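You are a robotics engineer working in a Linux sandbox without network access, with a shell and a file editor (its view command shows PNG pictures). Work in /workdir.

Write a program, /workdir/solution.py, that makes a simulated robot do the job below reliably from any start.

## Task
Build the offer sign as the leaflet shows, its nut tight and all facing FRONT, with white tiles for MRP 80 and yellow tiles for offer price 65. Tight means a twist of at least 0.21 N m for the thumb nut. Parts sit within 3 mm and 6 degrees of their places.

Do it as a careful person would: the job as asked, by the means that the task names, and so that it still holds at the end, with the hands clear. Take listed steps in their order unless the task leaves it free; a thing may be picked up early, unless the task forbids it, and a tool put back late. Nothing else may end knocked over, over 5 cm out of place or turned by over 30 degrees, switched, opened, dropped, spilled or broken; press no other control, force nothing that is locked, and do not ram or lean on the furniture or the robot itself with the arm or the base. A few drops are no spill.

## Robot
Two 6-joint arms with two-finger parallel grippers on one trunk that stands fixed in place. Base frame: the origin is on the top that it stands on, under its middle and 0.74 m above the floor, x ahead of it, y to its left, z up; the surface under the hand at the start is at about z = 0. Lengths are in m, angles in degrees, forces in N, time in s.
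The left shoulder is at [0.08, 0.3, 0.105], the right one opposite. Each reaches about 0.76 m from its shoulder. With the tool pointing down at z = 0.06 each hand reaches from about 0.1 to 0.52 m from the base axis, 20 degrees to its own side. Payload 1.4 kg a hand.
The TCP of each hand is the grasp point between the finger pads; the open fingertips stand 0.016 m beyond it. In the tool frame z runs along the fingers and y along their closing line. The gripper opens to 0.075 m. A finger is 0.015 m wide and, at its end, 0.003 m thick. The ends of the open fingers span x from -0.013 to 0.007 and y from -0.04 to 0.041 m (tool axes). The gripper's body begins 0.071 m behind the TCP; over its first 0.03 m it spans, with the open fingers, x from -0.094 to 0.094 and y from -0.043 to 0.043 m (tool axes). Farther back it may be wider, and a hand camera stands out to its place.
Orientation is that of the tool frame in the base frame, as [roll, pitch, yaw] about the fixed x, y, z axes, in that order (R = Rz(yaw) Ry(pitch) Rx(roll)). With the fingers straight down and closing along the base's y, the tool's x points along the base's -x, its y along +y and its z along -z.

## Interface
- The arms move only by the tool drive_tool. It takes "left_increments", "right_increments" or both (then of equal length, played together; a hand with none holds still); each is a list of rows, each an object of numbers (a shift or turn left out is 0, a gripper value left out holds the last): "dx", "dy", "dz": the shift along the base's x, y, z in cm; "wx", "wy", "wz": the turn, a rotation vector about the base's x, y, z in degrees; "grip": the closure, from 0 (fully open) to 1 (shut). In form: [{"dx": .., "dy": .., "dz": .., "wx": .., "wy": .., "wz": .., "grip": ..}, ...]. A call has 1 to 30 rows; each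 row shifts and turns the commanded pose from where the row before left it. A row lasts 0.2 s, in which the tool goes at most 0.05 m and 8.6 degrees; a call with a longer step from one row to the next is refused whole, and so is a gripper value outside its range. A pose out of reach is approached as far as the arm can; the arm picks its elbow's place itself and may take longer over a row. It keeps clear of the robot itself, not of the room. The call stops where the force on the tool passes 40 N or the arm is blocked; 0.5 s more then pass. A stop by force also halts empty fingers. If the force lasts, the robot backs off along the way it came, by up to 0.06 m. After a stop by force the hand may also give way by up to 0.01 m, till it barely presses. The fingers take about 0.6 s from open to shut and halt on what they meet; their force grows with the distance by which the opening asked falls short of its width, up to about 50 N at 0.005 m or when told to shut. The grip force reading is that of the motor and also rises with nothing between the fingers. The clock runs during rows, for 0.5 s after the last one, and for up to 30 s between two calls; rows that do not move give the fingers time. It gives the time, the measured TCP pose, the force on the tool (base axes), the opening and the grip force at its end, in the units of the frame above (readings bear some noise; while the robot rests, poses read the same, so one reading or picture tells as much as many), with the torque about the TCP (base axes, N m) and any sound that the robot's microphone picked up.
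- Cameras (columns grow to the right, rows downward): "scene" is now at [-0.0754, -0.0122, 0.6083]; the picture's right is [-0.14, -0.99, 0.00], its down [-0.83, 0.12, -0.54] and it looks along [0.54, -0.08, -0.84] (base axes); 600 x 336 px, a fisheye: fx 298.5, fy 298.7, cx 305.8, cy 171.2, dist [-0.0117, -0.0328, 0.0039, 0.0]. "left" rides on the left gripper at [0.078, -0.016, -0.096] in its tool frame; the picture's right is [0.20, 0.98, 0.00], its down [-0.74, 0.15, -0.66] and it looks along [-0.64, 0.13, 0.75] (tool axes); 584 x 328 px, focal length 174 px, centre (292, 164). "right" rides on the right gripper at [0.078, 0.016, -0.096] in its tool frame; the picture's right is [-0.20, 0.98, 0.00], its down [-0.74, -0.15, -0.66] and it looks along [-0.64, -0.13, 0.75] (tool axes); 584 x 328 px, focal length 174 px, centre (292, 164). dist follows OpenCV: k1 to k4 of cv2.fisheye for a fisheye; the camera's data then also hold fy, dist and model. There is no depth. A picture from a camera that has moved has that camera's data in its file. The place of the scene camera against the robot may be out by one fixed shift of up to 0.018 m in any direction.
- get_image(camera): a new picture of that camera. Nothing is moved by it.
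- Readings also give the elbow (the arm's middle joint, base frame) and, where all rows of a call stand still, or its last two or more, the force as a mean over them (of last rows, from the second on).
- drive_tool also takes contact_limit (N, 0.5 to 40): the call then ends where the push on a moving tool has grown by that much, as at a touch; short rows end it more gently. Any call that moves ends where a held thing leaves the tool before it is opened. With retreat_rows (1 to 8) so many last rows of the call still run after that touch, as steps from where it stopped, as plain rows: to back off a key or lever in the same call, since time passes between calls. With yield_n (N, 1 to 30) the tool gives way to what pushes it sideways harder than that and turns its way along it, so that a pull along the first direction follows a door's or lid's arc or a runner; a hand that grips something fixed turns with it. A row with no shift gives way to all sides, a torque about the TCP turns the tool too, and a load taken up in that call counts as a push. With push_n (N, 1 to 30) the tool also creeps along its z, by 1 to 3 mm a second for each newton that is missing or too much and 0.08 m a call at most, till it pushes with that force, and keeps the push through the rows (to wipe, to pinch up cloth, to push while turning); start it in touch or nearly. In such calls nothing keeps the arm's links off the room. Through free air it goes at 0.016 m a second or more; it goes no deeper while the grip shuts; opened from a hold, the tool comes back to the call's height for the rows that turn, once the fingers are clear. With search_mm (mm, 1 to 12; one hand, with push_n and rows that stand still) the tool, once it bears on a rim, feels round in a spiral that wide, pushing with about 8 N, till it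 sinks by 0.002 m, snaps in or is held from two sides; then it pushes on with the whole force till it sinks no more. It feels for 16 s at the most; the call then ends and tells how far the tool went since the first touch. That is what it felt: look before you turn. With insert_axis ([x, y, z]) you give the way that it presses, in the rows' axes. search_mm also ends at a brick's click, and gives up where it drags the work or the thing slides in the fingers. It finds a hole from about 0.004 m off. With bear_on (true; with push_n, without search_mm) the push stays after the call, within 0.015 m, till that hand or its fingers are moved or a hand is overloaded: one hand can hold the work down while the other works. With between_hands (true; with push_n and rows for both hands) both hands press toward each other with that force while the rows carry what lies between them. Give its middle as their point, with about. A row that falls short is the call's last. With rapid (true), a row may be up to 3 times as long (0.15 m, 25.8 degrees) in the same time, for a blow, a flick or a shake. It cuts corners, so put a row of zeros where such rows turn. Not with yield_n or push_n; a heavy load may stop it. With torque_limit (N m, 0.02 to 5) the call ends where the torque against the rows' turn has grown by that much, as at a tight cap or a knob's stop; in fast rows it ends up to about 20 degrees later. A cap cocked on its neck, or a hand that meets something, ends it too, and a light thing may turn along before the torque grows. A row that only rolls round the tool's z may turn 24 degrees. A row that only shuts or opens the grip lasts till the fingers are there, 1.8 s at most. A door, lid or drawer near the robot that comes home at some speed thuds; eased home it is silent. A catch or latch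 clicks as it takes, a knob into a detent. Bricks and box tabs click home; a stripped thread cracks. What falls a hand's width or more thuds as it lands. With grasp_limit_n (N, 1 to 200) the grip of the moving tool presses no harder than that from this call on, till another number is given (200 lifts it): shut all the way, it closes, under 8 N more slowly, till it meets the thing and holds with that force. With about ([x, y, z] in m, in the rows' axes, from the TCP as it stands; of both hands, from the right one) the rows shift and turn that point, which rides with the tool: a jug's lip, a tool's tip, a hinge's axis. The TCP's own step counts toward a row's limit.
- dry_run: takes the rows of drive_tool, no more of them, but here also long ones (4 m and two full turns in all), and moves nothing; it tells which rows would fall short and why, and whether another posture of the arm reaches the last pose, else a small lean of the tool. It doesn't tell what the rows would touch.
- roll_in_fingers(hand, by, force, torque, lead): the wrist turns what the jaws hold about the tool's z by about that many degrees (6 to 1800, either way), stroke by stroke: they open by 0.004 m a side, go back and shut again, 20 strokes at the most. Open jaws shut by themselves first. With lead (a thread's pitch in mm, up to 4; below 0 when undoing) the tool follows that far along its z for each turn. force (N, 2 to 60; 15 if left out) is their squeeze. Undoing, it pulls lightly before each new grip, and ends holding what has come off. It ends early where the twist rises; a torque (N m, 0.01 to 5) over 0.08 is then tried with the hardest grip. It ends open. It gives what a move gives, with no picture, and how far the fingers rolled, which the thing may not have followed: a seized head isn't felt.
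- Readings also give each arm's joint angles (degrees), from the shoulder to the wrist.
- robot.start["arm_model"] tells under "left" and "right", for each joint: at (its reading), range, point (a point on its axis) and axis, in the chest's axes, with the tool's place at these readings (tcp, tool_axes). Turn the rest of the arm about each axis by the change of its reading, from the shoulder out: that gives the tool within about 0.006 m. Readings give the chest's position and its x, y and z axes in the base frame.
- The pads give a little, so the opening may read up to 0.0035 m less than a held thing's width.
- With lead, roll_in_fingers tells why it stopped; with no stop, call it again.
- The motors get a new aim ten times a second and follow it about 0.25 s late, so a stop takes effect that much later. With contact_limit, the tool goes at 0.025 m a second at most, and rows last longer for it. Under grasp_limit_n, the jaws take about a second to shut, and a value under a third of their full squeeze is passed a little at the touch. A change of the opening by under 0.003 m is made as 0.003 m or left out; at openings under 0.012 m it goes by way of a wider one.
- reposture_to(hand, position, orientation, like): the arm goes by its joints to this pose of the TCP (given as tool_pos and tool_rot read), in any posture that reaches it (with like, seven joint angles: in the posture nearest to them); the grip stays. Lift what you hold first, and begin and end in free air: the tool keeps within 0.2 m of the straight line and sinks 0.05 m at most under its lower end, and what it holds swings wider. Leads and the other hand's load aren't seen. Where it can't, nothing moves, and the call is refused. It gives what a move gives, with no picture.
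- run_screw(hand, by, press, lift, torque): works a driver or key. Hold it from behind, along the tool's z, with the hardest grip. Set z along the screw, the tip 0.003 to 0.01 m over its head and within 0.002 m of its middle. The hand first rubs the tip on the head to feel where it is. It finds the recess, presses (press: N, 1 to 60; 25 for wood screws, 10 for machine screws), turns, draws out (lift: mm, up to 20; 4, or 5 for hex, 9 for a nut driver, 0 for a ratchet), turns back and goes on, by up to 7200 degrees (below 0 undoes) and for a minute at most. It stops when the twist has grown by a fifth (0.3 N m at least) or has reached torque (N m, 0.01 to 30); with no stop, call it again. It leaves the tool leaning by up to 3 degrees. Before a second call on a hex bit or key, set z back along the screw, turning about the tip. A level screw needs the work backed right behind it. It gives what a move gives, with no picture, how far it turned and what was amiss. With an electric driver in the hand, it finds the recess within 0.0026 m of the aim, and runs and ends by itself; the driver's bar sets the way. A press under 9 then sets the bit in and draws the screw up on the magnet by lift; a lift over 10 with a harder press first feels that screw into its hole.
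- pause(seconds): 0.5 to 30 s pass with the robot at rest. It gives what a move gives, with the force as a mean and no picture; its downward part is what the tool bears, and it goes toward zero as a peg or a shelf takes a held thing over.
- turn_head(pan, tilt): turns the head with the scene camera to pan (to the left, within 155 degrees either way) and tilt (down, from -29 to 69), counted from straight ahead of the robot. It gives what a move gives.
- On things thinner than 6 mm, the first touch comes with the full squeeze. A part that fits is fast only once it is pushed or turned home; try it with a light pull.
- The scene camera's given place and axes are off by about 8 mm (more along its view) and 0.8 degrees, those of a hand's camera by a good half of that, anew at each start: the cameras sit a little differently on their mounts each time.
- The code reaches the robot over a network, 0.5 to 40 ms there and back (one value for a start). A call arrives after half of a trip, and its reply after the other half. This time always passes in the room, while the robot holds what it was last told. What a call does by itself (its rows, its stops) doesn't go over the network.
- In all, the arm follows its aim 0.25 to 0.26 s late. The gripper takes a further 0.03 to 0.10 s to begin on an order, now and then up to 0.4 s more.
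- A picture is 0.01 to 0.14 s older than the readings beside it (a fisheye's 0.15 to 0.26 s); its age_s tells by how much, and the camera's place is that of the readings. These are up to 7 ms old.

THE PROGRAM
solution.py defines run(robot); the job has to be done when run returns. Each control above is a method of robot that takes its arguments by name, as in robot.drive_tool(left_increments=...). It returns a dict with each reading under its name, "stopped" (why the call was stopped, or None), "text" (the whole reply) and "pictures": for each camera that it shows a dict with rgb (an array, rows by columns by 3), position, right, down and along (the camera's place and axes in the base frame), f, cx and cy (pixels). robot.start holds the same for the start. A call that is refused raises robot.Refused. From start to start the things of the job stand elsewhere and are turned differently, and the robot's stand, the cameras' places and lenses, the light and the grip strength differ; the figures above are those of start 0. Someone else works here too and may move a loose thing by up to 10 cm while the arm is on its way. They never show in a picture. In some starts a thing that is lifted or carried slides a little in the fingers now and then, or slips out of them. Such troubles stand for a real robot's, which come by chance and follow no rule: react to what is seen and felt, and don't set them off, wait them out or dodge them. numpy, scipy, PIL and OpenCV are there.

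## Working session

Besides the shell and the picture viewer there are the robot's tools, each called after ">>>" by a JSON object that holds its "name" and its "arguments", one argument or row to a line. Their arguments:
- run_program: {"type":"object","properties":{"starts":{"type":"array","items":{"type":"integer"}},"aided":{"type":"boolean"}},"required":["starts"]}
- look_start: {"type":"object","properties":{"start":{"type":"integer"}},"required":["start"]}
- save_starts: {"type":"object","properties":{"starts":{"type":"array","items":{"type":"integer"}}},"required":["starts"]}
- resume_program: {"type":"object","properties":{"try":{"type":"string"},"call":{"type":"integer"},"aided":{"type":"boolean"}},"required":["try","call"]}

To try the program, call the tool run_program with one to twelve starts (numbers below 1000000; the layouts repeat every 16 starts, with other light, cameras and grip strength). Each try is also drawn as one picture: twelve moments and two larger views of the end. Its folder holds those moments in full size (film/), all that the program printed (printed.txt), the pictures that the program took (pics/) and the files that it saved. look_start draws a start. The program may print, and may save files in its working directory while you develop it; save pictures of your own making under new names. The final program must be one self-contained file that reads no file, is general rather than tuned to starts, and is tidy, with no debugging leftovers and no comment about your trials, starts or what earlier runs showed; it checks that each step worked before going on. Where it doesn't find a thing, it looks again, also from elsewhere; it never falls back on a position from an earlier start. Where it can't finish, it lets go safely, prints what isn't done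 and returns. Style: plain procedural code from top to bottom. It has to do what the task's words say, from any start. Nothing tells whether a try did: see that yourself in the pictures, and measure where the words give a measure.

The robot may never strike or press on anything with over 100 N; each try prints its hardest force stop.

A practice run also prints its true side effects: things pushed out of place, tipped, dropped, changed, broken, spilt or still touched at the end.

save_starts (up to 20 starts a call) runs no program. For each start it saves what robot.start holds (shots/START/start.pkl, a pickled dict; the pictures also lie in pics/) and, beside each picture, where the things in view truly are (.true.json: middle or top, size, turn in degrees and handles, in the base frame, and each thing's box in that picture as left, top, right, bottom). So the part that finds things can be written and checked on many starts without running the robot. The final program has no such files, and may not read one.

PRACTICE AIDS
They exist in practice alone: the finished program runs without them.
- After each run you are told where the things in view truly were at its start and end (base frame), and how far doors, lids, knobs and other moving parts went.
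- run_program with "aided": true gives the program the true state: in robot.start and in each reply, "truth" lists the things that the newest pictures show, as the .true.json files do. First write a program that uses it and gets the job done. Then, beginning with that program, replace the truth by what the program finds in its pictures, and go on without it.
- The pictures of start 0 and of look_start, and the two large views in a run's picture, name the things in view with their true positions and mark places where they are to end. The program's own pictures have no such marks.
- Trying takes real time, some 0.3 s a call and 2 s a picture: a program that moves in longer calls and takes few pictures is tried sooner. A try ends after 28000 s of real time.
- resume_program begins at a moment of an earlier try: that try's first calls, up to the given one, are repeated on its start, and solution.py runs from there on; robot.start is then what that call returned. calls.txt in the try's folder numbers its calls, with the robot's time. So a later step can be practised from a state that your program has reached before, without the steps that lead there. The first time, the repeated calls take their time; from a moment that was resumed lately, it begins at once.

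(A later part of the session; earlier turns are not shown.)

```bash
cd /workdir && cat src/e_pic.py src/f_filter.py src/g_fit.py
```

```text
from d_hand import *
# ---------------------------------------------------------------- pictures

EDGE_BIAS = 0.2  # pixels by which blur moves an edge toward its darker side


def project(pic, points):
    """Pixels of points given in the camera's frame."""
    x, y, z = np.moveaxis(points, -1, 0)
    if pic.dist is None:
        scale = 1 / np.maximum(z, MM)
    else:
        radius = np.hypot(x, y) + 1e-12
        angle = np.arctan2(radius, z)
        scale = angle * np.polyval(pic.dist, angle ** 2) / radius
    return np.stack([x * scale, y * scale], -1) * pic.focal + pic.centre


def sight_lines(pic, pixels):
    """Directions, in the camera's frame, in which the pixels look."""
    flat = (pixels - pic.centre) / pic.focal
    if pic.dist is None:
        return np.concatenate([flat, np.ones_like(flat[..., :1])], -1)
    angle = radius = np.linalg.norm(flat, axis=-1, keepdims=True) + 1e-12
    for _ in range(8):
        angle = radius / np.polyval(pic.dist, angle ** 2)
    return np.concatenate([flat * np.sin(angle) / radius, np.cos(angle)], -1)


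def sample(image, pixels):
    pixels = pixels.astype(np.float32)
    return cv2.remap(image, pixels[..., 0], pixels[..., 1], cv2.INTER_LINEAR, borderMode=cv2.BORDER_REPLICATE)


def in_frame(pic, points, margin=3):
    pixels = project(pic, points)
    return (points[..., 2] > 0.02) & (pixels > margin).all(-1) & (pixels < pic.size - 1 - margin).all(-1)


def table_colour(pic, eye):
    """Colour of the bare table top, or None where too little of it shows."""
    rows, columns = np.mgrid[2:pic.size[1]:5, 2:pic.size[0]:5]
    lines = sight_lines(pic, np.stack([columns, rows], -1)) @ eye[:3, :3].T
    spots = eye[:3, 3] - lines * eye[2, 3] / np.minimum(lines[..., 2:], -0.001)
    colours = pic.rgb[rows, columns]
    bright = colours.max(-1)
    bare = (np.abs(spots[..., :2] - [0.26, 0]) < [0.26, 0.42]).all(-1) & (bright > 80) & (colours.min(-1) > 0.68 * bright)
    return np.median(colours[bare], 0) if bare.sum() > 150 else None


def material_maps(colours):
    """Likeness to each material of colours that are given relative to the table top's."""
    r, g, b = np.moveaxis(colours, -1, 0)
    top = colours.max(-1)
    r_g, g_b, r_b = (r - g) / (top + 0.06), (g - b) / (top + 0.06), (r - b) / (top + 0.06)
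    maps = np.ones(top.shape + (8,), np.float32)
    maps[..., RED] = ramp(r_g, 0.22, 0.42) * ramp(g_b, 0.17, 0.08)
    maps[..., YELLOW] = ramp(np.minimum(r_b, g_b), 0.35, 0.55) * ramp(r_g, 0.2, 0.1) * ramp(top, 0.25, 0.4)
    maps[..., GREEN] = ramp(-r_g, 0.03, 0.11) * ramp(g_b, 0.05, 0.15) * ramp(top, 0.85, 0.65)
    maps[..., WOOD] = ramp(r_b, 0.12, 0.25) * ramp(r_g, 0.05, 0.12) * ramp(r_g, 0.45, 0.35) * ramp(g_b, 0.03, 0.08)
    maps[..., DARK] = ramp(top, 0.72, 0.48) * ramp(np.maximum(r_b, g_b), 0.2, 0.08)
    maps[..., GREY] = ramp(np.maximum(r_b, g_b), 0.02, -0.08) * ramp(top, 0.12, 0.25)
    maps[..., PALE] = maps[..., GREY] * ramp(top, 0.45, 0.7)
    return maps


def facing_edges(part, eye):
    """The part's edges that face an eye in its frame: point, tangent, material on the left and on the right.

    The right material is -1 on the part's outline, where something else lies behind the edge.
    """
    edges = part.edges
    view = eye - edges[:, :3]
    view /= np.linalg.norm(view, axis=1, keepdims=True)
    left, right = (edges[:, 6:9] * view).sum(1), (edges[:, 9:12] * view).sum(1)
    left_seen, right_seen, rim = left > 0.02, right > 0.02, edges[:, 13] == HOLE
    crease = (np.minimum(left, right) > 0.1) & (part.creases | (edges[:, 12] != edges[:, 13]))
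    keep = np.where(rim, left > 0.15, (left_seen != right_seen) | crease)
    rows = [np.c_[edges[:, :3], edges[:, 3:6] * np.where(left_seen, 1, -1)[:, None],
                  np.where(left_seen, edges[:, 12], edges[:, 13]), np.where(crease | rim, edges[:, 13], -1)][keep]]
    distance = np.hypot(eye[0], eye[1])
    for radius, low, high, material, count in part.rods:
        for side in (-1, 1) if distance > 1.2 * radius else ():
            angle = np.arctan2(eye[1], eye[0]) + side * np.arccos(radius / distance)
            rows += [[radius * np.cos(angle), radius * np.sin(angle), z, 0, 0, side, material, -1]
                     for z in np.linspace(low, high, count + 2)[1:-1]]
    return np.vstack(rows)


def hides(solids, eye, points, grow):
    """Which of the points the solids hide from the eye, all in one frame; eyes and points broadcast."""
    hidden = False
    for planes in (body.planes for body in solids):
        rate = (points - eye) @ planes[:, :3].T + 1e-12
        crossing = (grow - planes[:, 3] - eye @ planes[:, :3].T) / rate
        enter, leave = np.where(rate < 0, crossing, 0).max(-1), np.where(rate > 0, crossing, 1).min(-1)
        hidden = hidden | (np.maximum(enter, 0) < np.minimum(leave, 1))
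    return hidden


def find_edges(pic, edges, spread):
    """Looks along each edge sample's normal for the step that suits its materials: offset and trust."""
    reach = int(5 * max(0.8, spread.max())) + 5
    steps = np.arange(-reach, reach + 1) * 0.5
    at = edges.pixel[:, None] + steps[:, None] * edges.normal[:, None]
    along = edges.normal[:, None, ::-1] * [1, -1]
    colours = sum(sample(pic.rgb, at + k * along) for k in (-1, 0, 1)) / 3
    maps = np.concatenate([sample(pic.maps[..., :4], at), sample(pic.maps[..., 4:], at)], -1)
    each = np.arange(len(at))
    left, right = maps[each, :, edges.left], maps[each, :, np.minimum(edges.right, METAL)]
    change = colours[:, 6:-4] - colours[:, 4:-6]
    strength = np.linalg.norm(change, axis=2)
    beyond = np.select(
        [edges.right[:, None] == HOLE, edges.right[:, None] >= 0, edges.left[:, None] >= GREY],
        [change[..., 0] < 0, np.maximum(right[:, 9:-1], right[:, 8:-2]), 1.0],
        1 - 0.85 * np.minimum(left[:, 9:-1], left[:, 8:-2]))
    trust = np.maximum(left[:, 1:-9], left[:, 2:-8]) * beyond * strength / (strength + 14)
    trust[:, 1:-1] *= (strength[:, 1:-1] >= strength[:, :-2]) & (strength[:, 1:-1] > strength[:, 2:])
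    trust[:, [0, -1]] = 0
    strongest = cv2.dilate(strength, np.ones((1, 9), np.uint8)) + 1e-6
    rank = trust * (strength / strongest) ** 2 * np.exp(-0.5 * (steps[5:-5] / spread[:, None]) ** 2)
    best = np.clip(rank.argmax(1), 1, rank.shape[1] - 2)
    a, b, c = (strength[each, best + k] for k in (-1, 0, 1))
    offset = steps[5:-5][best] + 0.25 * np.clip((a - c) / np.minimum(a - 2 * b + c, -1e-6), -1, 1)
    offset += EDGE_BIAS * np.sign(change[each, best].sum(1))
    return offset, trust[each, best] * (rank[each, best] > 0.01)

from e_pic import *
# ---------------------------------------------------------------- the estimate
# Each thing has a pose on a parent (the table, a hand or another thing) and six states: a twist in its own frame.

PARTS = ["foot", "rail", "rack", "stand", "header", "nut", "column"] + TILES
CAMERAS = ["scene camera", "left camera", "right camera"]
STATES = 2 * len(ARM_SPREAD) + 6 * len(PARTS + CAMERAS)


def spread_of(x, y, z, roll, pitch, yaw):
    """Standard deviations of a twist, from millimetres and degrees."""
    return np.array([x * MM, y * MM, z * MM, roll * DEG, pitch * DEG, yaw * DEG])


def read_pose(reading, hand):
    pose = shift(*reading[hand + "_tool_pos"])
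    pose[:3, :3] = Rotation.from_euler("xyz", reading[hand + "_tool_rot"], degrees=True).as_matrix()
    return pose


def given_eye(picture):
    pose = shift(*picture["position"])
    pose[:3, :3] = Rotation.from_matrix(np.c_[picture["right"], picture["down"], picture["along"]]).as_matrix()
    return pose


def new_state(robot):
    s = SimpleNamespace(robot=robot, reading=robot.start, arms={}, things={}, cov=np.zeros((STATES, STATES)),
                        random=np.random.default_rng(0), table={}, heights=0, clutter=None, last_seen={},
                        site=None, rail_checked=False)
    for k, hand in enumerate(HANDS):
        pose, at = read_pose(robot.start, hand), slice(k * len(ARM_SPREAD), (k + 1) * len(ARM_SPREAD))
        q = backward(hand, pose)
        s.arms[hand] = SimpleNamespace(at=at, errors=ARM_MEAN.copy(), q=q, aim=q, slack=np.zeros(6),
                                       sticks=np.array([-STICTION, STICTION]),
                                       width=robot.start[hand + "_width"])
        s.cov[at, at] = np.diag(ARM_SPREAD ** 2)
        mount = inverse(pose) @ given_eye(robot.start["pictures"][hand])
        enter(s, hand + " camera", hand, mount, spread_of(5, 5, 5, 0.45, 0.45, 0.45))
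    return s


def enter(s, name, parent, pose, spread, kind=None):
    """Puts a thing into the estimate and forgets what was known of it."""
    first = 2 * len(ARM_SPREAD) + 6 * (PARTS + CAMERAS).index(name)
    at = slice(first, first + 6)
    s.things[name] = SimpleNamespace(at=at, parent=parent, pose=pose, model=MODELS.get(kind or name), kind=kind or name)
    s.cov[at], s.cov[:, at] = 0, 0
    s.cov[at, at] = np.diag(spread ** 2)


def loosen(s, name, spread, frame=np.eye(4)):
    """Allows for a small unseen move of a thing, in a frame that is given in its own."""
    root = adjoint(frame) * spread
    s.cov[s.things[name].at, s.things[name].at] += root @ root.T


def turn_round(s, name):
    """Takes the other side of a part for its front."""
    thing, signs = s.things[name], np.array([-1, -1, 1, -1, -1, 1])
    thing.pose = thing.pose @ turn(2, np.pi)
    s.cov[thing.at] *= signs[:, None]
    s.cov[:, thing.at] *= signs


def forget(s, name):
    s.last_seen[name] = pose_of(s, name)
    del s.things[name]


def parent_of(s, name):
    return s.things[name].parent if name in s.things else None


def held_by(s, hand):
    return next((name for name in PARTS if parent_of(s, name) == hand), None)


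def riders_of(s, parent):
    """The parts that move with a hand or a part."""
    direct = [name for name in PARTS if parent_of(s, name) == parent]
    return direct + [name for rider in direct for name in riders_of(s, rider)]


def pose_of(s, name):
    if name in HANDS:
        return true_pose(s, name, s.arms[name].q)
    return np.eye(4) if name == "table" else pose_of(s, s.things[name].parent) @ s.things[name].pose


def slope_of(s, name):
    """Twist of a hand or thing, in its own frame, for a change of each state."""
    slope = np.zeros((6, STATES))
    if name in HANDS:
        arm = s.arms[name]
        q = arm.q + joint_errors(name, arm, arm.q)
        twists = joint_twists(name, q)
        slope[:, arm.at] = np.hstack([adjoint(inverse(forward(name, q)) @ BASE[name]), twists,
                                      twists * weight_levers(name, arm.q), -twists * arm.slack, twists])
    elif name != "table":
        thing = s.things[name]
        slope = adjoint(inverse(thing.pose)) @ slope_of(s, thing.parent)
        slope[:, thing.at] += np.eye(6)
    return slope


def relative(s, name, seen_from):
    """Pose of one thing in another's frame, and its slope."""
    pose = inverse(pose_of(s, seen_from)) @ pose_of(s, name)
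    return pose, slope_of(s, name) - adjoint(inverse(pose)) @ slope_of(s, seen_from)


def hand_over(s, name, parent):
    """Lets a thing ride on another parent from now on, where it is."""
    thing = s.things[name]
    pose, slope = relative(s, name, parent)
    change = np.eye(STATES)
    change[thing.at] = slope
    s.cov = change @ s.cov @ change.T
    thing.pose, thing.parent = pose, parent


def nudge(s, change):
    for arm in s.arms.values():
        arm.errors = arm.errors + change[arm.at]
    for thing in s.things.values():
        thing.pose = thing.pose @ from_twist(change[thing.at])


def observe(s, name, seen_from, pose, weight, offset=np.eye(4)):
    """Takes in that a frame on the thing has this pose in another's frame, with the given information matrix."""
    values, vectors = np.linalg.eigh((weight + weight.T) / 2)
    root, total = (vectors * np.sqrt(np.maximum(values, 0))).T, np.zeros(STATES)
    for _ in range(2):
        now, slope = relative(s, name, seen_from)
        slope = root @ adjoint(inverse(offset)) @ slope
        gain = s.cov @ slope.T @ np.linalg.inv(slope @ s.cov @ slope.T + np.eye(6))
        change = gain @ (root @ to_twist(inverse(now @ offset) @ pose) + slope @ total) - total
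        nudge(s, change)
        total += change
    s.cov -= gain @ slope @ s.cov
    s.cov = (s.cov + s.cov.T) / 2


def allow_for_move(s, hand, size):
    """After a move the joints' play is another one, and their offsets are known a little less well."""
    arm = s.arms[hand]
    play, offsets = (np.arange(STATES)[arm.at][which] for which in (PLAY, OFFSET))
    arm.errors[PLAY] = 0
    s.cov[play], s.cov[:, play] = 0, 0
    s.cov[play, play] = (0.07 * DEG) ** 2
    s.cov[offsets, offsets] += (0.1 * DEG) ** 2 * size


def finger_offset(s, hand, side):
    return shift(0, side * s.arms[hand].width / 2, 0)


def hand_bodies(s, hand):
    """Name, pose and solids of each piece of an arm."""
    arm, tool = s.arms[hand], pose_of(s, hand)
    poses = base_error(hand, arm.errors) @ np.array(links(hand, arm.q + joint_errors(hand, arm, arm.q)))
    bodies = [(hand + " link", pose, solids) for pose, solids in zip(poses, LINK_SOLIDS)]
    bodies += [(f"{hand} finger {side}", tool @ finger_offset(s, hand, side), FINGERS[side].solids) for side in FINGERS]
    return bodies + [(hand + " body", tool, [BODY]), (hand + " camera", tool, CAMERA_SOLIDS[hand])]


def all_bodies(s):
    parts = [(name, pose_of(s, name), s.things[name].model.solids) for name in PARTS if name in s.things]
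    return parts + hand_bodies(s, "left") + hand_bodies(s, "right") + MOUNTINGS
from f_filter import *
# ---------------------------------------------------------------- fitting the parts to a picture

PIXEL_NOISE = 0.9
FIT_SLACK = spread_of(0.12, 0.12, 0.12, 0.06, 0.06, 0.06)  # what a close picture can't tell, however many edges it has


def prepare(s, camera, picture):
    """A picture with its lens data and material maps."""
    rgb = picture["rgb"].astype(np.float32)
    pic = SimpleNamespace(camera=camera + " camera", rgb=rgb, size=np.array(rgb.shape[1::-1]), slopes={},
                          focal=np.array([picture["f"], picture.get("fy", picture["f"])]),
                          centre=np.array([picture["cx"], picture["cy"]]) - 0.5,
                          dist=np.r_[picture["dist"][::-1], 1] if picture.get("model") == "fisheye" else None)
    colour = table_colour(pic, pose_of(s, pic.camera))
    if colour is not None:
        s.table[camera] = colour
    pic.table = s.table.get(camera, np.full(3, np.percentile(rgb, 70))).astype(np.float32)
    pic.maps = material_maps(cv2.GaussianBlur(rgb, (0, 0), 0.6) / pic.table)
    return pic


def unhidden(pic, bodies, name, eye, points):
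    """Which points, given in the camera's frame, lie in the picture with nothing before them."""
    keep = in_frame(pic, points)
    for other, pose, solids in bodies:
        if other != pic.camera and keep.any():
            local = inverse(pose) @ eye
            grow = -0.4 * MM if other == name else 0.8 * MM
            keep[keep] = ~hides(solids, local[:3, 3], apply(local, points[keep]), grow)
    return keep


def visible_rows(pic, bodies, name, part, eye, view):
    """The edges of a part that show when it has the pose `view` in the camera's frame."""
    rows = facing_edges(part, inverse(view)[:3, 3])
    bodies = [body for body in bodies if body[0] != name] + [(name, eye @ view, part.solids)]
    rows = rows[unhidden(pic, bodies, name, eye, apply(view, rows[:, :3]))]
    sight = rows[:, :3] - inverse(view)[:3, 3]
    return rows[np.linalg.norm(np.cross(sight, rows[:, 3:6]), axis=1) > 0.3 * np.linalg.norm(sight, axis=1)]


def edge_image(pic, rows, view):
    """Pixels and normals of the edge samples, and how the pixels move with a twist of the part."""
    pixel = project(pic, apply(view, rows[:, :3]))
    moves = np.stack([project(pic, apply(view, rows[:, :3] + 1e-6 * axis)) - pixel for axis in np.eye(3)], -1) / 1e-6
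    tangent = np.einsum("nij,nj->ni", moves, rows[:, 3:6])
    normal = tangent[:, ::-1] * [-1, 1] / np.linalg.norm(tangent, axis=1, keepdims=True)
    motion = np.concatenate([moves, np.cross(rows[:, None, :3], moves)], -1)
    left, right = rows[:, 6].astype(int), rows[:, 7].astype(int)
    return SimpleNamespace(pixel=pixel, normal=normal, motion=motion, slope=np.einsum("ni,nij->nj", normal, motion),
                           left=left, right=right, border=(left < METAL) & (left != right) & (right != HOLE))


def material_slopes(pic, blur):
    if blur not in pic.slopes:
        maps = cv2.GaussianBlur(pic.maps[..., :METAL], (0, 0), blur)
        pic.slopes[blur] = np.stack(np.gradient(maps, axis=(1, 0)), -1) * blur * 2.5
    return pic.slopes[blur]


def rough_twist(pic, edges, cov):
    """Random search, within the covariance, for the twist that lays the outline on its material's border."""
    values, vectors = np.linalg.eigh(cov)
    root, use = vectors * np.sqrt(np.maximum(values, 0)), edges.border
    motion, random = edges.motion[use] @ root, np.random.default_rng(0)
    best, scale, reach = np.zeros(6), 1.0, np.sqrt((motion ** 2).sum() / use.sum())
    while reach * scale > 1:
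        tries = best + scale * np.vstack([np.zeros(6), random.normal(size=(1500, 6))])
        pixels = np.rint(edges.pixel[use] + np.einsum("nij,kj->kni", motion, tries)).astype(int)
        columns, rows = np.moveaxis(np.clip(pixels, 0, pic.size - 1), -1, 0)
        slopes = material_slopes(pic, int(np.clip(0.6 * reach * scale + 0.5, 1, 4)))[rows, columns, edges.left[use]]
        score = -np.minimum((slopes * edges.normal[use]).sum(-1), 0.2).mean(1)
        best, scale = tries[np.argmax(score - 0.008 * (tries ** 2).sum(1))], 0.4 * scale
    return root @ best


def distinctness(edges):
    """How much each edge sample counts: less where they crowd, and little beside a band too thin to show its colour."""
    gaps = edges.pixel[:, None] - edges.pixel
    distance, across = np.linalg.norm(gaps, axis=2), np.abs(np.einsum("nmi,ni->nm", gaps, edges.normal))
    thin = (np.abs(edges.normal @ edges.normal.T) > 0.97) & (across > 0.4) & (across < 2.5) & (distance < 6)
    return np.where(thin.any(1), 0.25, 1) / np.maximum((distance < 2).sum(1) / 2, 1)


def fit_part(pic, bodies, name, part, eye, view, cov):
    """Fits a part's edges, starting from its expected pose in the camera's frame; None if too little shows."""
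    rows = visible_rows(pic, bodies, name, part, eye, view)
    edges = edge_image(pic, rows, view)
    coloured = edges.border.sum() >= 10
    if not coloured and (edges.left == METAL).sum() < 20:
        return None
    slack = np.diag(FIT_SLACK ** 2) * max(1, np.linalg.norm(view[:3, 3]) / 0.15) ** 3
    prior = np.linalg.inv(cov + slack)
    twist, widest = rough_twist(pic, edges, cov) if coloured else np.zeros(6), 3.0
    for step in range(6):
        fitted = view @ from_twist(twist)
        if step in (0, 3):
            rows = visible_rows(pic, bodies, name, part, eye, fitted)
            if len(rows) < 10:
                return None
        edges = edge_image(pic, rows, fitted)
        spread = np.clip(np.sqrt(np.einsum("ni,ij,nj->n", edges.slope, cov, edges.slope)), 0.9, max(widest, 0.9))
        offset, trust = find_edges(pic, edges, spread)
        change = np.zeros(6)
        for _ in range(3):
            weights = trust / (1 + ((offset - edges.slope @ change) / (0.6 * spread)) ** 2) ** 2 / PIXEL_NOISE ** 2
            weight = edges.slope.T @ (edges.slope * weights[:, None])
            pull = edges.slope.T @ (weights * offset)
            change = np.linalg.solve(weight + prior, pull - prior @ twist)
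        twist, widest = twist + change, 0.7 * widest
    found = (trust > 0.2) & (np.abs(offset - edges.slope @ change) < 1)
    counted = (edges.border if coloured else edges.left == METAL) * distinctness(edges)
    measured = np.linalg.solve(weight + 1e-3 * prior, pull + 1e-3 * prior @ change)
    return SimpleNamespace(
        view=fitted @ from_twist(change), measured=fitted @ from_twist(measured), edges=edges, found=found,
        weight=weight @ np.linalg.inv(np.eye(6) + slack @ weight),
        share=found @ counted / max(counted.sum(), 5), surprise=twist @ prior @ twist,
        lengthwise=np.average(found, weights=edges.slope[:, 0] ** 2 + 1e-9))


def fits_well(fit):
    return fit is not None and fit.share > 0.45 and fit.surprise < 45


def fit_into_estimate(s, pic, name, label, part, offset=np.eye(4)):
    """Fits a part that rides on `name` and, if it fits, takes it into the estimate."""
    view, slope = relative(s, name, pic.camera)
    slope = adjoint(inverse(offset)) @ slope
    fit = fit_part(pic, all_bodies(s), label, part, pose_of(s, pic.camera), view @ offset, slope @ s.cov @ slope.T)
    if fits_well(fit):
        weight = fit.weight
        if name in HANDS:
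            weight = weight @ np.linalg.inv(np.eye(6) + np.diag(spread_of(0.4, 0.25, 0.6, 0.3, 0.3, 0.3) ** 2) @ weight)
        observe(s, name, pic.camera, fit.measured, weight, offset)
    return fit


def fit_fingers(s, pic, hand):
    """The open fingers in the hand's own picture tell how the camera sits on it."""
    for side, finger in FINGERS.items():
        fit_into_estimate(s, pic, hand, f"{hand} finger {side}", finger, finger_offset(s, hand, side))


def fit_picture(s, pic, names=PARTS):
    """Takes all parts that show into the estimate; gives the fit of each, None where it doesn't show."""
    fits = {}
    for again in (False, True):
        for name in names:
            if name in s.things and not (again and (fits[name] is None or fits_well(fits[name]))):
                fits[name] = fit_into_estimate(s, pic, name, name, s.things[name].model)
    return fits
```

```bash
cd /workdir && cat src/h_find.py src/i_move.py src/j_plan.py
```

```text
from g_fit import *
# ---------------------------------------------------------------- finding things on the table

CELL = 0.003
GRID = np.stack(np.meshgrid(np.arange(-0.06, 0.69, CELL), np.arange(-0.63, 0.63, CELL), indexing="ij"), -1)
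TOPS = {"foot": FOOT_TOP, "rail": 0.026, "rack": RACK_TOP, "stand": STAND_TOP, "nut": 0.012, "column": COLUMN_HEIGHT}
LOOSE, ROUND = ("foot", "rail", "nut", "column"), ("nut", "column")
ON_TABLE = spread_of(6, 6, 0.1, 0.05, 0.05, 3)
IN_HOLDER = {"rack": spread_of(0.4, 0.4, 0.2, 1, 0.3, 0.7), "stand": spread_of(0.7, 0.7, 0.2, 2.5, 0.1, 0.3)}
LEAST_LIKENESS = {"nut": 0.72}


def pattern(name, x, y):
    """Where each material speaks for the part, or against it, in a view from above."""
    def within(width, depth, at_x=0.0, at_y=0.0):
        return 1.0 * ((np.abs(x - at_x) < width / 2) & (np.abs(y - at_y) < depth / 2))

    def between(inner, outer):
        return 1.0 * ((np.hypot(x, y) >= inner) & (np.hypot(x, y) < outer))

    if name == "foot":
        label = within(0.09, 0.02, 0, -0.038)
        return {DARK: 2 * within(0.158, 0.108) - within(0.19, 0.14) - label, YELLOW: 3 * label}
    if name == "rail":
        return {RED: 1.5 * within(0.276, 0.03) - 0.5 * within(0.31, 0.05)}
    if name == "rack":
        return {WOOD: 1.6 * within(0.165, 0.115) - 0.6 * within(0.19, 0.14)}
    if name == "stand":
        return {WOOD: 1.5 * within(0.3, 0.04) - 0.5 * within(0.33, 0.06)}
    if name == "nut":
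        return {DARK: between(0, 0.015) - 0.5 * between(0.02, 0.028)}
    return {PALE: between(0.006, 0.012) - 0.3 * between(0.016, 0.023), DARK: 6 * between(0, 0.0035) - between(0.007, 0.012)}


def top_view(pic, eye, bodies, height):
    """The material maps on a level plane, and where that plane shows."""
    points = apply(inverse(eye), np.concatenate([GRID, np.full(GRID.shape[:2] + (1,), height)], -1))
    pixels = project(pic, points)
    coarse = points[::2, ::2]
    shows = unhidden(pic, bodies, None, eye, coarse.reshape(-1, 3)).reshape(coarse.shape[:2])
    maps = np.concatenate([sample(pic.maps[..., :4], pixels), sample(pic.maps[..., 4:], pixels)], -1)
    return maps, np.kron(shows, np.ones((2, 2), bool))[:GRID.shape[0], :GRID.shape[1]]


def candidates(pic, eye, bodies, name, allowed):
    """The poses on the table at which the picture looks most like the part."""
    maps, shows = top_view(pic, eye, bodies, TOPS[name])
    half = 10 if name in ROUND else 56
    spots = np.stack(np.meshgrid(*[np.arange(-half, half + 1) * CELL] * 2, [0], indexing="ij"), -1)[:, :, 0]
    yaws = [0] if name in ROUND else np.arange(0, 360 if name == "foot" else 180, 5) * DEG
    scores = np.zeros((len(yaws),) + GRID.shape[:2], np.float32)
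    for score, yaw in zip(scores, yaws):
        local = apply(turn(2, -yaw), spots)
        for material, weights in pattern(name, local[..., 0], local[..., 1]).items():
            score += cv2.filter2D(maps[..., material] * shows, -1, weights, borderType=cv2.BORDER_CONSTANT)
    best, poses = scores.max(0) * allowed, []
    while len(poses) < (8 if name in ROUND else 3) and best.max() > 3:
        at = np.unravel_index(best.argmax(), best.shape)
        poses.append(shift(*GRID[at], 0) @ turn(2, yaws[scores[:, at[0], at[1]].argmax()]))
        best[np.linalg.norm(GRID - GRID[at], axis=-1) < 0.025] = 0
    return poses


def depth_in(solids, points):
    """How deep each point lies inside the solids; negative outside, by no more than its distance."""
    return np.max([-(points @ body.planes[:, :3].T + body.planes[:, 3]).max(-1) for body in solids], 0)


def find(s, pic, name, near=None):
    """The best fit of a part that stands on the table, anywhere or near a pose; None if the picture shows none."""
    eye, part = pose_of(s, pic.camera), AS_FOUND[name]
    bodies = [body for body in all_bodies(s) if body[0] not in riders_of(s, name) + [name]]
    allowed = (np.abs(GRID - [0.33, 0]) < [0.29, 0.5]).all(-1)
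    if near is not None:
        allowed &= np.linalg.norm(GRID - near[:2, 3], axis=-1) < 0.14
    spread, best, best_score = ON_TABLE * np.r_[np.ones(5), name not in ROUND], None, LEAST_LIKENESS.get(name, 0.5)
    rise = eye[2, :3] @ slope_of(s, pic.camera)[:3]
    height_spread = np.sqrt(rise @ s.cov @ rise)
    for pose in candidates(pic, eye, bodies, name, allowed):
        middle = pose[:3, 3] + 0.008 * Z
        if any(depth_in(solids, apply(inverse(place), middle)) > -0.008 for _, place, solids in bodies):
            continue
        for flip in (0, np.pi) if name == "rack" else (0,):
            view = inverse(eye) @ pose @ turn(2, flip)
            along_sight = np.r_[inverse(view)[:3, 3] / eye[2, 3] * height_spread, 0, 0, 0]
            fit = fit_part(pic, bodies, name, part, eye, view, np.diag(spread ** 2) + np.outer(along_sight, along_sight))
            if fits_well(fit) and likeness(pic, name, fit) > best_score:
                best, best_score = fit, likeness(pic, name, fit)
    return best


def enter_found(s, pic, name, fit):
    pose = on_table(pose_of(s, pic.camera) @ fit.view)
    enter(s, name, "table", pose, spread_of(60, 60, 0.1, 0.05, 0.05, 20 * (name not in ROUND)))
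    rough = np.linalg.inv(np.eye(6) + np.diag(spread_of(2, 2, 4, 2, 2, 1) ** 2) @ fit.weight)
    observe(s, name, pic.camera, fit.measured, fit.weight @ rough)
    if name == "rail":
        s.rail_checked = False
    if name == "stand" and pose[1, 1] < 0:
        turn_round(s, name)
    for rider, kind, place in RIDERS.get(name, ()):
        enter(s, rider, name, shift(*place), IN_HOLDER[name], kind)


def likeness(pic, name, fit):
    """How well a fit shows that the part is there; the column must also show its dark bore."""
    if name != "column":
        return fit.share * min(1, fit.found.sum() / 25)
    spokes = apply(turn(2, np.arange(12) * np.pi / 6), 0.009 * X)
    pixels = project(pic, apply(fit.view, np.vstack([np.zeros(3), spokes]) + COLUMN_HEIGHT * Z))
    light = sample(pic.rgb, pixels[None])[0].sum(1) / pic.table.sum()
    return fit.share * ramp(np.sort(light[1:])[1] - light[0], 0.1, 0.3)


def map_clutter(s, pic):
    """Distance field of all that stands about and is no part of the job: pale cards lean back, the rest is cartons."""
    eye = pose_of(s, pic.camera)
    colours = cv2.GaussianBlur(pic.rgb, (0, 0), 1) / pic.table
    light = colours.mean(-1) + 1e-3
    blue, green = (colours[..., 2] - colours[..., 0]) / light, np.abs(colours[..., 1] / light - 1)
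    tinted = (np.abs(blue) > 0.16) | (green > 0.07) | (light < 0.4)
    cards = (blue > 0.06) & (blue < 0.3) & (green < 0.04) & (light > 0.65)
    cards = ndimage.grey_closing(ndimage.binary_opening(cards, np.ones((4, 4))).astype(np.float32), 25)
    points = apply(inverse(eye), np.concatenate([GRID[::2, ::2], 0 * GRID[::2, ::2, :1]], -1))
    pixels = project(pic, points)
    tall = [body for body in all_bodies(s) if body[0] not in LOOSE or parent_of(s, body[0]) != "table"]
    shows, renewed = (ndimage.grey_erosion(unhidden(pic, bodies, None, eye, points.reshape(-1, 3)).reshape(points.shape[:2]), 5)
                      for bodies in (all_bodies(s), tall))
    taken = sample(np.maximum(ndimage.grey_closing(tinted.astype(np.float32), 3), cards), pixels) > 0.5
    taken = ndimage.grey_opening(taken & shows, 3)
    leaning = np.minimum(2.8 * 2 * CELL * (ndimage.distance_transform_edt(taken) + 0.5), 0.28)
    heights = taken * np.where(ndimage.binary_dilation(sample(cards, pixels) > 0.5, iterations=2), leaning, 0.09)
    s.heights = np.where(renewed, heights, s.heights)
    s.clutter = 2 * CELL * (ndimage.distance_transform_edt(s.heights[..., None] <= np.arange(60) * 2 * CELL) - 0.5)
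from h_find import *
# ---------------------------------------------------------------- driving the arms
# The joints stick till the command leads them by STICTION, so each command is given that lead.

ROW_SHIFT, ROW_TURN = 0.04, 7.5 * DEG


def take_reading(s, reading):
    s.reading = reading
    for hand, arm in s.arms.items():
        q = backward(hand, read_pose(reading, hand))
        if np.abs(q - arm.q).max() > 0.08 * DEG:
            allow_for_move(s, hand, np.abs(q - arm.q).max())
            arm.slack = np.clip(arm.slack + (q - arm.q) / (0.2 * DEG), -1, 1)
        arm.q, arm.width = q, reading[hand + "_width"]


def rows_through(hand, aims, pace=1.0):
    """Rows for drive_tool that lead through the joint angles, each within a row's limits."""
    rows = []
    for a, b in zip(aims, aims[1:]):
        poses = forward(hand, np.linspace(a, b, 9))
        far = np.linalg.norm(np.diff(poses[:, :3, 3], axis=0), axis=1).max() / ROW_SHIFT
        turned = Rotation.from_matrix(poses[1:, :3, :3] @ inverse(poses[:-1, :3, :3])).magnitude().max() / ROW_TURN
        poses = forward(hand, np.linspace(a, b, int(8 * max(far, turned, np.abs(b - a).max() / 8 / ROW_TURN) / pace) + 2))
        shifts = 100 * np.diff(poses[:, :3, 3], axis=0)
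        turns = Rotation.from_matrix(poses[1:, :3, :3] @ inverse(poses[:-1, :3, :3])).as_rotvec(degrees=True)
        rows += [dict(zip(("dx", "dy", "dz", "wx", "wy", "wz"), row)) for row in np.c_[shifts, turns].tolist()]
    return rows


def drive(s, hand, aims, pace=1.0, rest=1, opening=None, **options):
    """Commands the joint angles one after the other."""
    arm, load = s.arms[hand], held_by(s, hand)
    aims = [arm.aim] + [np.clip(aim, JOINT_LOW - 0.5 * DEG, JOINT_HIGH + 0.5 * DEG) for aim in aims]
    rows = rows_through(hand, aims, pace) + [{} for _ in range(rest)]
    if opening is not None:
        rows[0]["grip"] = float(1 - opening / OPEN)
    for first in range(0, len(rows), 30):
        take_reading(s, s.robot.drive_tool(**{hand + "_increments": rows[first:first + 30]}, **options))
        trouble = s.reading["stopped"] or ("out of reach" in s.reading["text"] and "out of reach")
        if load and arm.width < 0.003:
            forget(s, load)
            trouble = f"the {load} slipped out"
        if trouble:
            arm.aim = arm.q + arm.sticks.mean(0)
            if "joint 4 at its end" in s.reading["text"] and arm.q[3] > 0:
                arm.aim[3] = JOINT_HIGH[3] + DEG
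            raise Setback(f"the {hand} arm stopped: {trouble}")
    arm.aim = aims[-1]


def set_opening(s, hand, opening, **options):
    take_reading(s, s.robot.drive_tool(**{hand + "_increments": [{"grip": float(1 - opening / OPEN)}]}, **options))


def relax(s, hand):
    """Takes the command back to where the arm is, so that it no longer presses on anything."""
    arm = s.arms[hand]
    drive(s, hand, [arm.q + arm.sticks.mean(0)], pace=0.3)


def with_lead(arm, path):
    """Commands that bring the sticking joints along the path."""
    if np.isnan(path).any():
        raise Setback("a pose is out of reach")
    aims, at, lead = [], arm.q, arm.aim - arm.q
    for q in path:
        moves = np.abs(q - at) > 0.1 * DEG
        lead = np.where(moves, np.where(q > at, arm.sticks[1], arm.sticks[0]), lead)
        at = np.where(moves, q, at)
        aims.append(at + lead)
    return aims


JOINT_SETS = np.array(list(np.ndindex(*[2] * 6)), bool)[1:]


def settle(s, hand, goal, point, tolerance, tries=10):
    """Brings a frame that rides on the tool to the goal, within a tolerance for each of its six freedoms.

    No joint can be set finer than about a tenth of a degree, so each try moves as few of them as it can.
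    """
    arm, extra = s.arms[hand], np.zeros(6)
    for attempt in range(tries + 1):
        error = to_twist(inverse(pose_of(s, hand) @ point) @ goal) / tolerance
        if np.abs(error).max() < 1 or attempt == tries:
            return np.abs(error).max()
        slope = adjoint(inverse(point)) @ joint_twists(hand, arm.q) / tolerance[:, None]
        options = []
        for joints in JOINT_SETS:
            part, step = slope[:, joints], np.zeros(6)
            step[joints] = np.linalg.solve(part.T @ part + np.eye(joints.sum()) / (4 * DEG) ** 2, part.T @ error)
            step = np.clip(arm.q + step, JOINT_LOW, JOINT_HIGH + 0.3 * DEG) - arm.q
            scatter = (slope ** 2) @ (joints * (0.12 * DEG) ** 2)
            options.append((((error - slope @ step) ** 2 + scatter).sum() + 0.02 * joints.sum(), step))
        step = min(options, key=lambda option: option[0])[1]
        before, way = arm.q, (step > 0).astype(int)
        lead = np.where(step != 0, arm.sticks[way, range(6)] + extra * (extra * step > 0), arm.sticks.mean(0))
        drive(s, hand, [arm.q + step + lead], rest=2)
        moved = (arm.q - before) * np.sign(step) > 0.13 * DEG
        surprise = moved * np.clip(arm.aim - arm.q - arm.sticks[way, range(6)], -0.6 * DEG, 0.6 * DEG)
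        arm.sticks += surprise * np.where(np.arange(2)[:, None] == way, 0.55, 0.15)
        extra = np.where(moved, 0, extra * (extra * step > 0) + 0.12 * DEG * np.sign(step))


def follow(s, hand, path, **options):
    drive(s, hand, with_lead(s.arms[hand], path), **options)


def follow_freely(s, hand, path, **options):
    """A move through free air; where the joints come to rest also tells how far they sag."""
    arm = s.arms[hand]
    last = path[-1] - ([arm.q] + list(path))[-2]
    follow(s, hand, path, rest=2, **options)
    arm.sticks += 0.5 * (np.abs(last) > DEG) * np.clip(arm.aim - arm.q - arm.sticks[1 * (last > 0), range(6)], -DEG, DEG)
from i_move import *
# ---------------------------------------------------------------- room to move

AMPLE = 0.04  # a clearance beyond this counts for nothing more
ARM_BERTH = 0.025  # extra room that one arm leaves the other
PARKED = {hand: np.array([30 * SIDE[hand], -10, 80, 65, 0, 0]) * DEG for hand in HANDS}


def skin(solids, spacing):
    """Points spread over the surfaces of the solids."""
    points = []
    for body in solids:
        for a, b, c in body.corners[ConvexHull(body.corners).simplices]:
            count = int(3 * max(np.linalg.norm(b - a), np.linalg.norm(c - a), np.linalg.norm(c - b)) / spacing) + 1
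            u, v = np.tril_indices(count + 1)
            points.append(a + np.outer(count - u, b - a) / count + np.outer(v, c - a) / count)
    corners = [body.corners for body in solids]
    points, kept = np.vstack(corners + points), []
    while len(points):
        kept.append(points[0])
        points = points[np.linalg.norm(points - points[0], axis=1) > 0.75 * spacing]
    return np.array(kept)


FINGER_SKIN = np.vstack([FINGER_TIP, skin(FINGERS[1].solids, 0.012)])
HAND_SKINS = {hand: skin([BODY] + CAMERA_SOLIDS[hand], 0.016) for hand in HANDS}
LINK_SKINS = [skin(solids, spacing) for solids, spacing in zip(LINK_SOLIDS, (0.05, 0.045, 0.028, 0.03))]
PART_SKINS = {kind: skin(part.solids, 0.014) for kind, part in MODELS.items()}


def clearance(s, bodies, points, floor=0.01):
    """Distance of each point from the bodies, the clutter and the table top, which counts as lying `floor` lower."""
    flat = points.reshape(-1, 3)
    room = np.minimum(flat[:, 2] + floor, AMPLE)
    if s.clutter is not None:
        cells = (flat - np.r_[GRID[0, 0], 0]) / (2 * CELL)
        room = np.minimum(room, ndimage.map_coordinates(s.clutter, cells.T, order=1, mode="nearest"))
    x, y, z = np.ascontiguousarray(flat.T)
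    for name, pose, solids in bodies:
        corners, berth = apply(pose, np.vstack([body.corners for body in solids])), ARM_BERTH * name.startswith(HANDS)
        low, high = corners.min(0) - AMPLE - berth, corners.max(0) + AMPLE + berth
        near = np.flatnonzero((z < high[2]) & (z > low[2]) & (y < high[1]) & (y > low[1]) & (x < high[0]) & (x > low[0]))
        if len(near):
            room[near] = np.minimum(room[near], -depth_in(solids, apply(inverse(pose), flat[near])) - berth)
    return room.reshape(points.shape[:-1])


def obstacles(s, hands, without=()):
    """All bodies but these hands' own, what they hold, and the parts named."""
    skipped = list(without) + [name for hand in hands for name in riders_of(s, hand)]
    return [body for body in all_bodies(s) if not body[0].startswith(tuple(hands)) and body[0] not in skipped]


def arm_room(s, hand, q, width, bodies, load=None):
    """Least clearance of the arm at each row of motor angles; the fingertips and a load may go close by things."""
    arm = s.arms[hand]
    poses = base_error(hand, arm.errors) @ np.array(links(hand, np.nan_to_num(q + joint_errors(hand, arm, q))))
    finger = FINGER_SKIN + [0, width / 2, 0]
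    points = np.vstack([finger, finger * [1, -1, 1], HAND_SKINS[hand]])
    grip = apply(poses[4], points)
    room = (clearance(s, bodies, grip) + 0.008 * ramp(points[:, 2], -0.015, 0.005)).min(-1)
    limbs = np.concatenate([apply(pose, link) for pose, link in zip(poses, LINK_SKINS)], -2)
    room = np.minimum(room, clearance(s, [body for body in bodies if body[0] not in ("base", "unknown")], limbs).min(-1))
    if load is not None:
        load = apply(poses[4], load)
        room = np.minimum(room, clearance(s, bodies, load, 0).min(-1))
        grip = np.concatenate([grip, load], -2)
    own = -depth_in(LINK_SOLIDS[0], apply(inverse(poses[0]), grip)).max(-1) + 0.005
    outward = apply(turn(2, -np.nan_to_num(q[..., 0])) @ inverse(BASE[hand]) @ poses[3], np.zeros(3))[..., 0]
    return np.where((joint_room(q) < -0.2 * DEG) | (outward < 0.05), -1, np.minimum(room, own))


def load_of(s, hand):
    """Points on all that the hand carries, in the tool's frame, or None."""
    points = [apply(relative(s, name, hand)[0], PART_SKINS[s.things[name].kind]) for name in riders_of(s, hand)]
    return np.vstack(points) if points else None


def within_reach(s, hand, poses, pivot=np.zeros(3)):
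    """Motor angles for tool poses; where the wrist can't bend far enough, the tool leans about the pivot instead."""
    q = motor_angles(s, hand, poses)
    for _ in range(4):
        excess = np.nan_to_num(np.maximum(q[..., 3] - JOINT_HIGH[3] + 0.1 * DEG, 0))
        centre = shift(*np.moveaxis(apply(poses, pivot), -1, 0)) @ turn(2, np.nan_to_num(q[..., 0]))
        poses = centre @ turn(1, -0.7 * excess) @ inverse(centre) @ poses
        q = motor_angles(s, hand, poses)
    return q


def leg_is_clear(s, hand, a, b, trip):
    """Whether the straight way between two sets of angles is clear; near the trip's ends less room will do."""
    q = np.linspace(a, b, int(np.abs(b - a).max() / (2.5 * DEG)) + 2)
    needed = np.min([0.7 * room + 0.03 * trip.berth * np.abs(q - end).max(1) / DEG for end, room in trip.ends], 0)
    needed = np.minimum(needed, trip.berth)
    return all((arm_room(s, hand, q[k::3], s.arms[hand].width, trip.bodies, trip.load) > needed[k::3]).all()
               for k in range(min(3, len(q))))


def waypoints(s, hand, start, goal, trip):
    """Clear postures to pass through: first those straight above the ends, then random ones along the way."""
    above = within_reach(s, hand, raised(true_pose(s, hand, start), np.array([0.04, 0.09])))
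    above = np.vstack([above, within_reach(s, hand, raised(true_pose(s, hand, goal), np.array([0.04, 0.09])))])
    mix, size = s.random.uniform(-0.1, 1.1, (400, 1)).clip(0, 1), s.random.uniform(0.1, 1.5, (400, 1))
    vias = start + mix * (goal - start) + size * s.random.normal([0, -25, -25, 0, 0, 0], [8, 8, 12, 14, 8, 15], (400, 6)) * DEG
    vias = np.clip(vias, JOINT_LOW + 2 * DEG, JOINT_HIGH - 2 * DEG)
    vias = vias[np.argsort(np.linalg.norm(vias - start, axis=1) + np.linalg.norm(vias - goal, axis=1))]
    vias = vias[arm_room(s, hand, vias, s.arms[hand].width, trip.bodies, trip.load) > trip.berth + 0.002]
    return list(above[joint_room(above) > -0.2 * DEG]) + list(vias[::max(1, len(vias) // 50)])


def route(s, hand, goal):
    """Motor angles that lead to the goal clear of everything, by way of up to two postures; None if there are none."""
    start, trip = s.arms[hand].q, SimpleNamespace(bodies=obstacles(s, [hand]), load=load_of(s, hand))
    rooms = arm_room(s, hand, np.array([start, goal]), s.arms[hand].width, trip.bodies, trip.load)
    trip.ends = list(zip((start, goal), np.minimum(rooms, rooms / 0.7) - 0.001))
    for trip.berth in (0.02, 0.014, 0.009) if rooms[1] >= 0 else ():
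        if leg_is_clear(s, hand, start, goal, trip):
            return [goal]
        outs, ins = [], []
        for via in waypoints(s, hand, start, goal, trip):
            leaves, arrives = (leg_is_clear(s, hand, end, via, trip) for end in (start, goal))
            if leaves and arrives:
                return [via, via, goal]
            pairs = [(via, other) for other in ins[:2] + ins[2:][-2:]] * leaves
            pairs += [(other, via) for other in outs[:2] + outs[2:][-2:]] * arrives
            for first, second in pairs:
                if leg_is_clear(s, hand, first, second, trip):
                    return [first, first, second, second, goal]
            outs, ins = outs + [via] * leaves, ins + [via] * arrives
    return None


def travel(s, hand, goal, **options):
    path = None if np.isnan(goal).any() else route(s, hand, goal)
    if path is None:
        raise Setback(f"the {hand} arm finds no clear way")
    follow_freely(s, hand, path, **options)


def line_to(s, hand, goal, pivot=np.zeros(3), **options):
    """Takes the tool along a straight line to the goal."""
    start = pose_of(s, hand)
    twist = to_twist(inverse(start) @ goal)
    count = int(max(np.linalg.norm(twist[:3]) / 0.008, np.linalg.norm(twist[3:]) / (4 * DEG))) + 1
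    poses = np.array([start @ from_twist(twist * k / count) for k in range(1, count + 1)])
    follow(s, hand, within_reach(s, hand, poses, pivot), **options)


def park(s, *hands):
    for hand in hands:
        if np.abs(s.arms[hand].q - PARKED[hand]).max() > 4 * DEG:
            travel(s, hand, PARKED[hand])


def viewpoints(s, hand, spots, weigh, keep_clear=()):
    """Worth and motor angles of postures in which the hand's camera sees the spots; `weigh` rates the lines of sight."""
    def angles(low, high):
        return s.random.uniform(low, high, 8000) * DEG

    arm, mount, middle = s.arms[hand], s.things[hand + " camera"].pose, spots.mean(0)
    azimuth = np.arctan2(*(middle - BASE[hand][:3, 3])[1::-1])
    eyes = (turn(2, azimuth + angles(-30, 30)) @ turn(1, angles(-75, 25)) @ turn(0, angles(-40, 40))
            @ turn(2, angles(-110, 110)) @ DOWN @ mount)
    sight = (eyes @ turn(0, angles(-5, 28)) @ turn(1, angles(-35, 35)))[:, :3, 2]
    distance = s.random.uniform(0.11, 0.4, len(eyes))
    eyes[:, :3, 3] = middle - distance[:, None] * sight
    q, seen = motor_angles(s, hand, eyes @ inverse(mount)), apply(inverse(eyes), spots)
    worth = weigh(sight) * (joint_room(q) > 4 * DEG) * (np.abs(q[:, 4]) < 42 * DEG) / (distance + 0.08)
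    q, eyes, seen, worth = (values[worth > 0] for values in (q, eyes, seen, worth))
    shows = (np.abs(seen[..., 0]) < 1.4 * seen[..., 2]) & (np.abs(seen[..., 1]) < 0.85 * seen[..., 2])
    for pose, solids in [(np.eye(4), [BODY])] + [(finger_offset(s, hand, side), FINGERS[side].solids) for side in FINGERS]:
        shows &= ~hides(solids, (inverse(pose) @ mount)[:3, 3], apply(inverse(pose) @ mount, seen), 3 * MM)
    bodies, views = obstacles(s, [hand]), []
    for _, pose, solids in bodies:
        if depth_in(solids, apply(inverse(pose), middle)) > -0.25:
            shows &= ~hides(solids, (inverse(pose) @ eyes)[:, None, :3, 3], apply(inverse(pose), spots), -1 * MM)
    worth *= shows.mean(1) ** 2 / (1 + 0.06 * np.linalg.norm(q - arm.q, axis=1))
    ranked = np.argsort(-worth)[:(worth > 0).sum()]
    while len(ranked) and len(views) < 6:
        batch, ranked = ranked[:100], ranked[100:]
        clear = batch[arm_room(s, hand, q[batch], arm.width, bodies + list(keep_clear)) > 0.028]
        views += [(worth[k], hand, q[k]) for k in clear]
    return views


def go_to_view(s, hands, spots, weigh, keep_clear=()):
    """Brings the camera of one of the hands to where it sees the spots best; gives that hand, or None."""
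    views = [view for hand in hands for view in viewpoints(s, hand, spots, weigh, keep_clear)]
    for _, hand, goal in sorted(views, key=lambda view: -view[0])[:5]:
        path = route(s, hand, goal)
        if path is not None:
            follow_freely(s, hand, path)
            return hand
    return None
```

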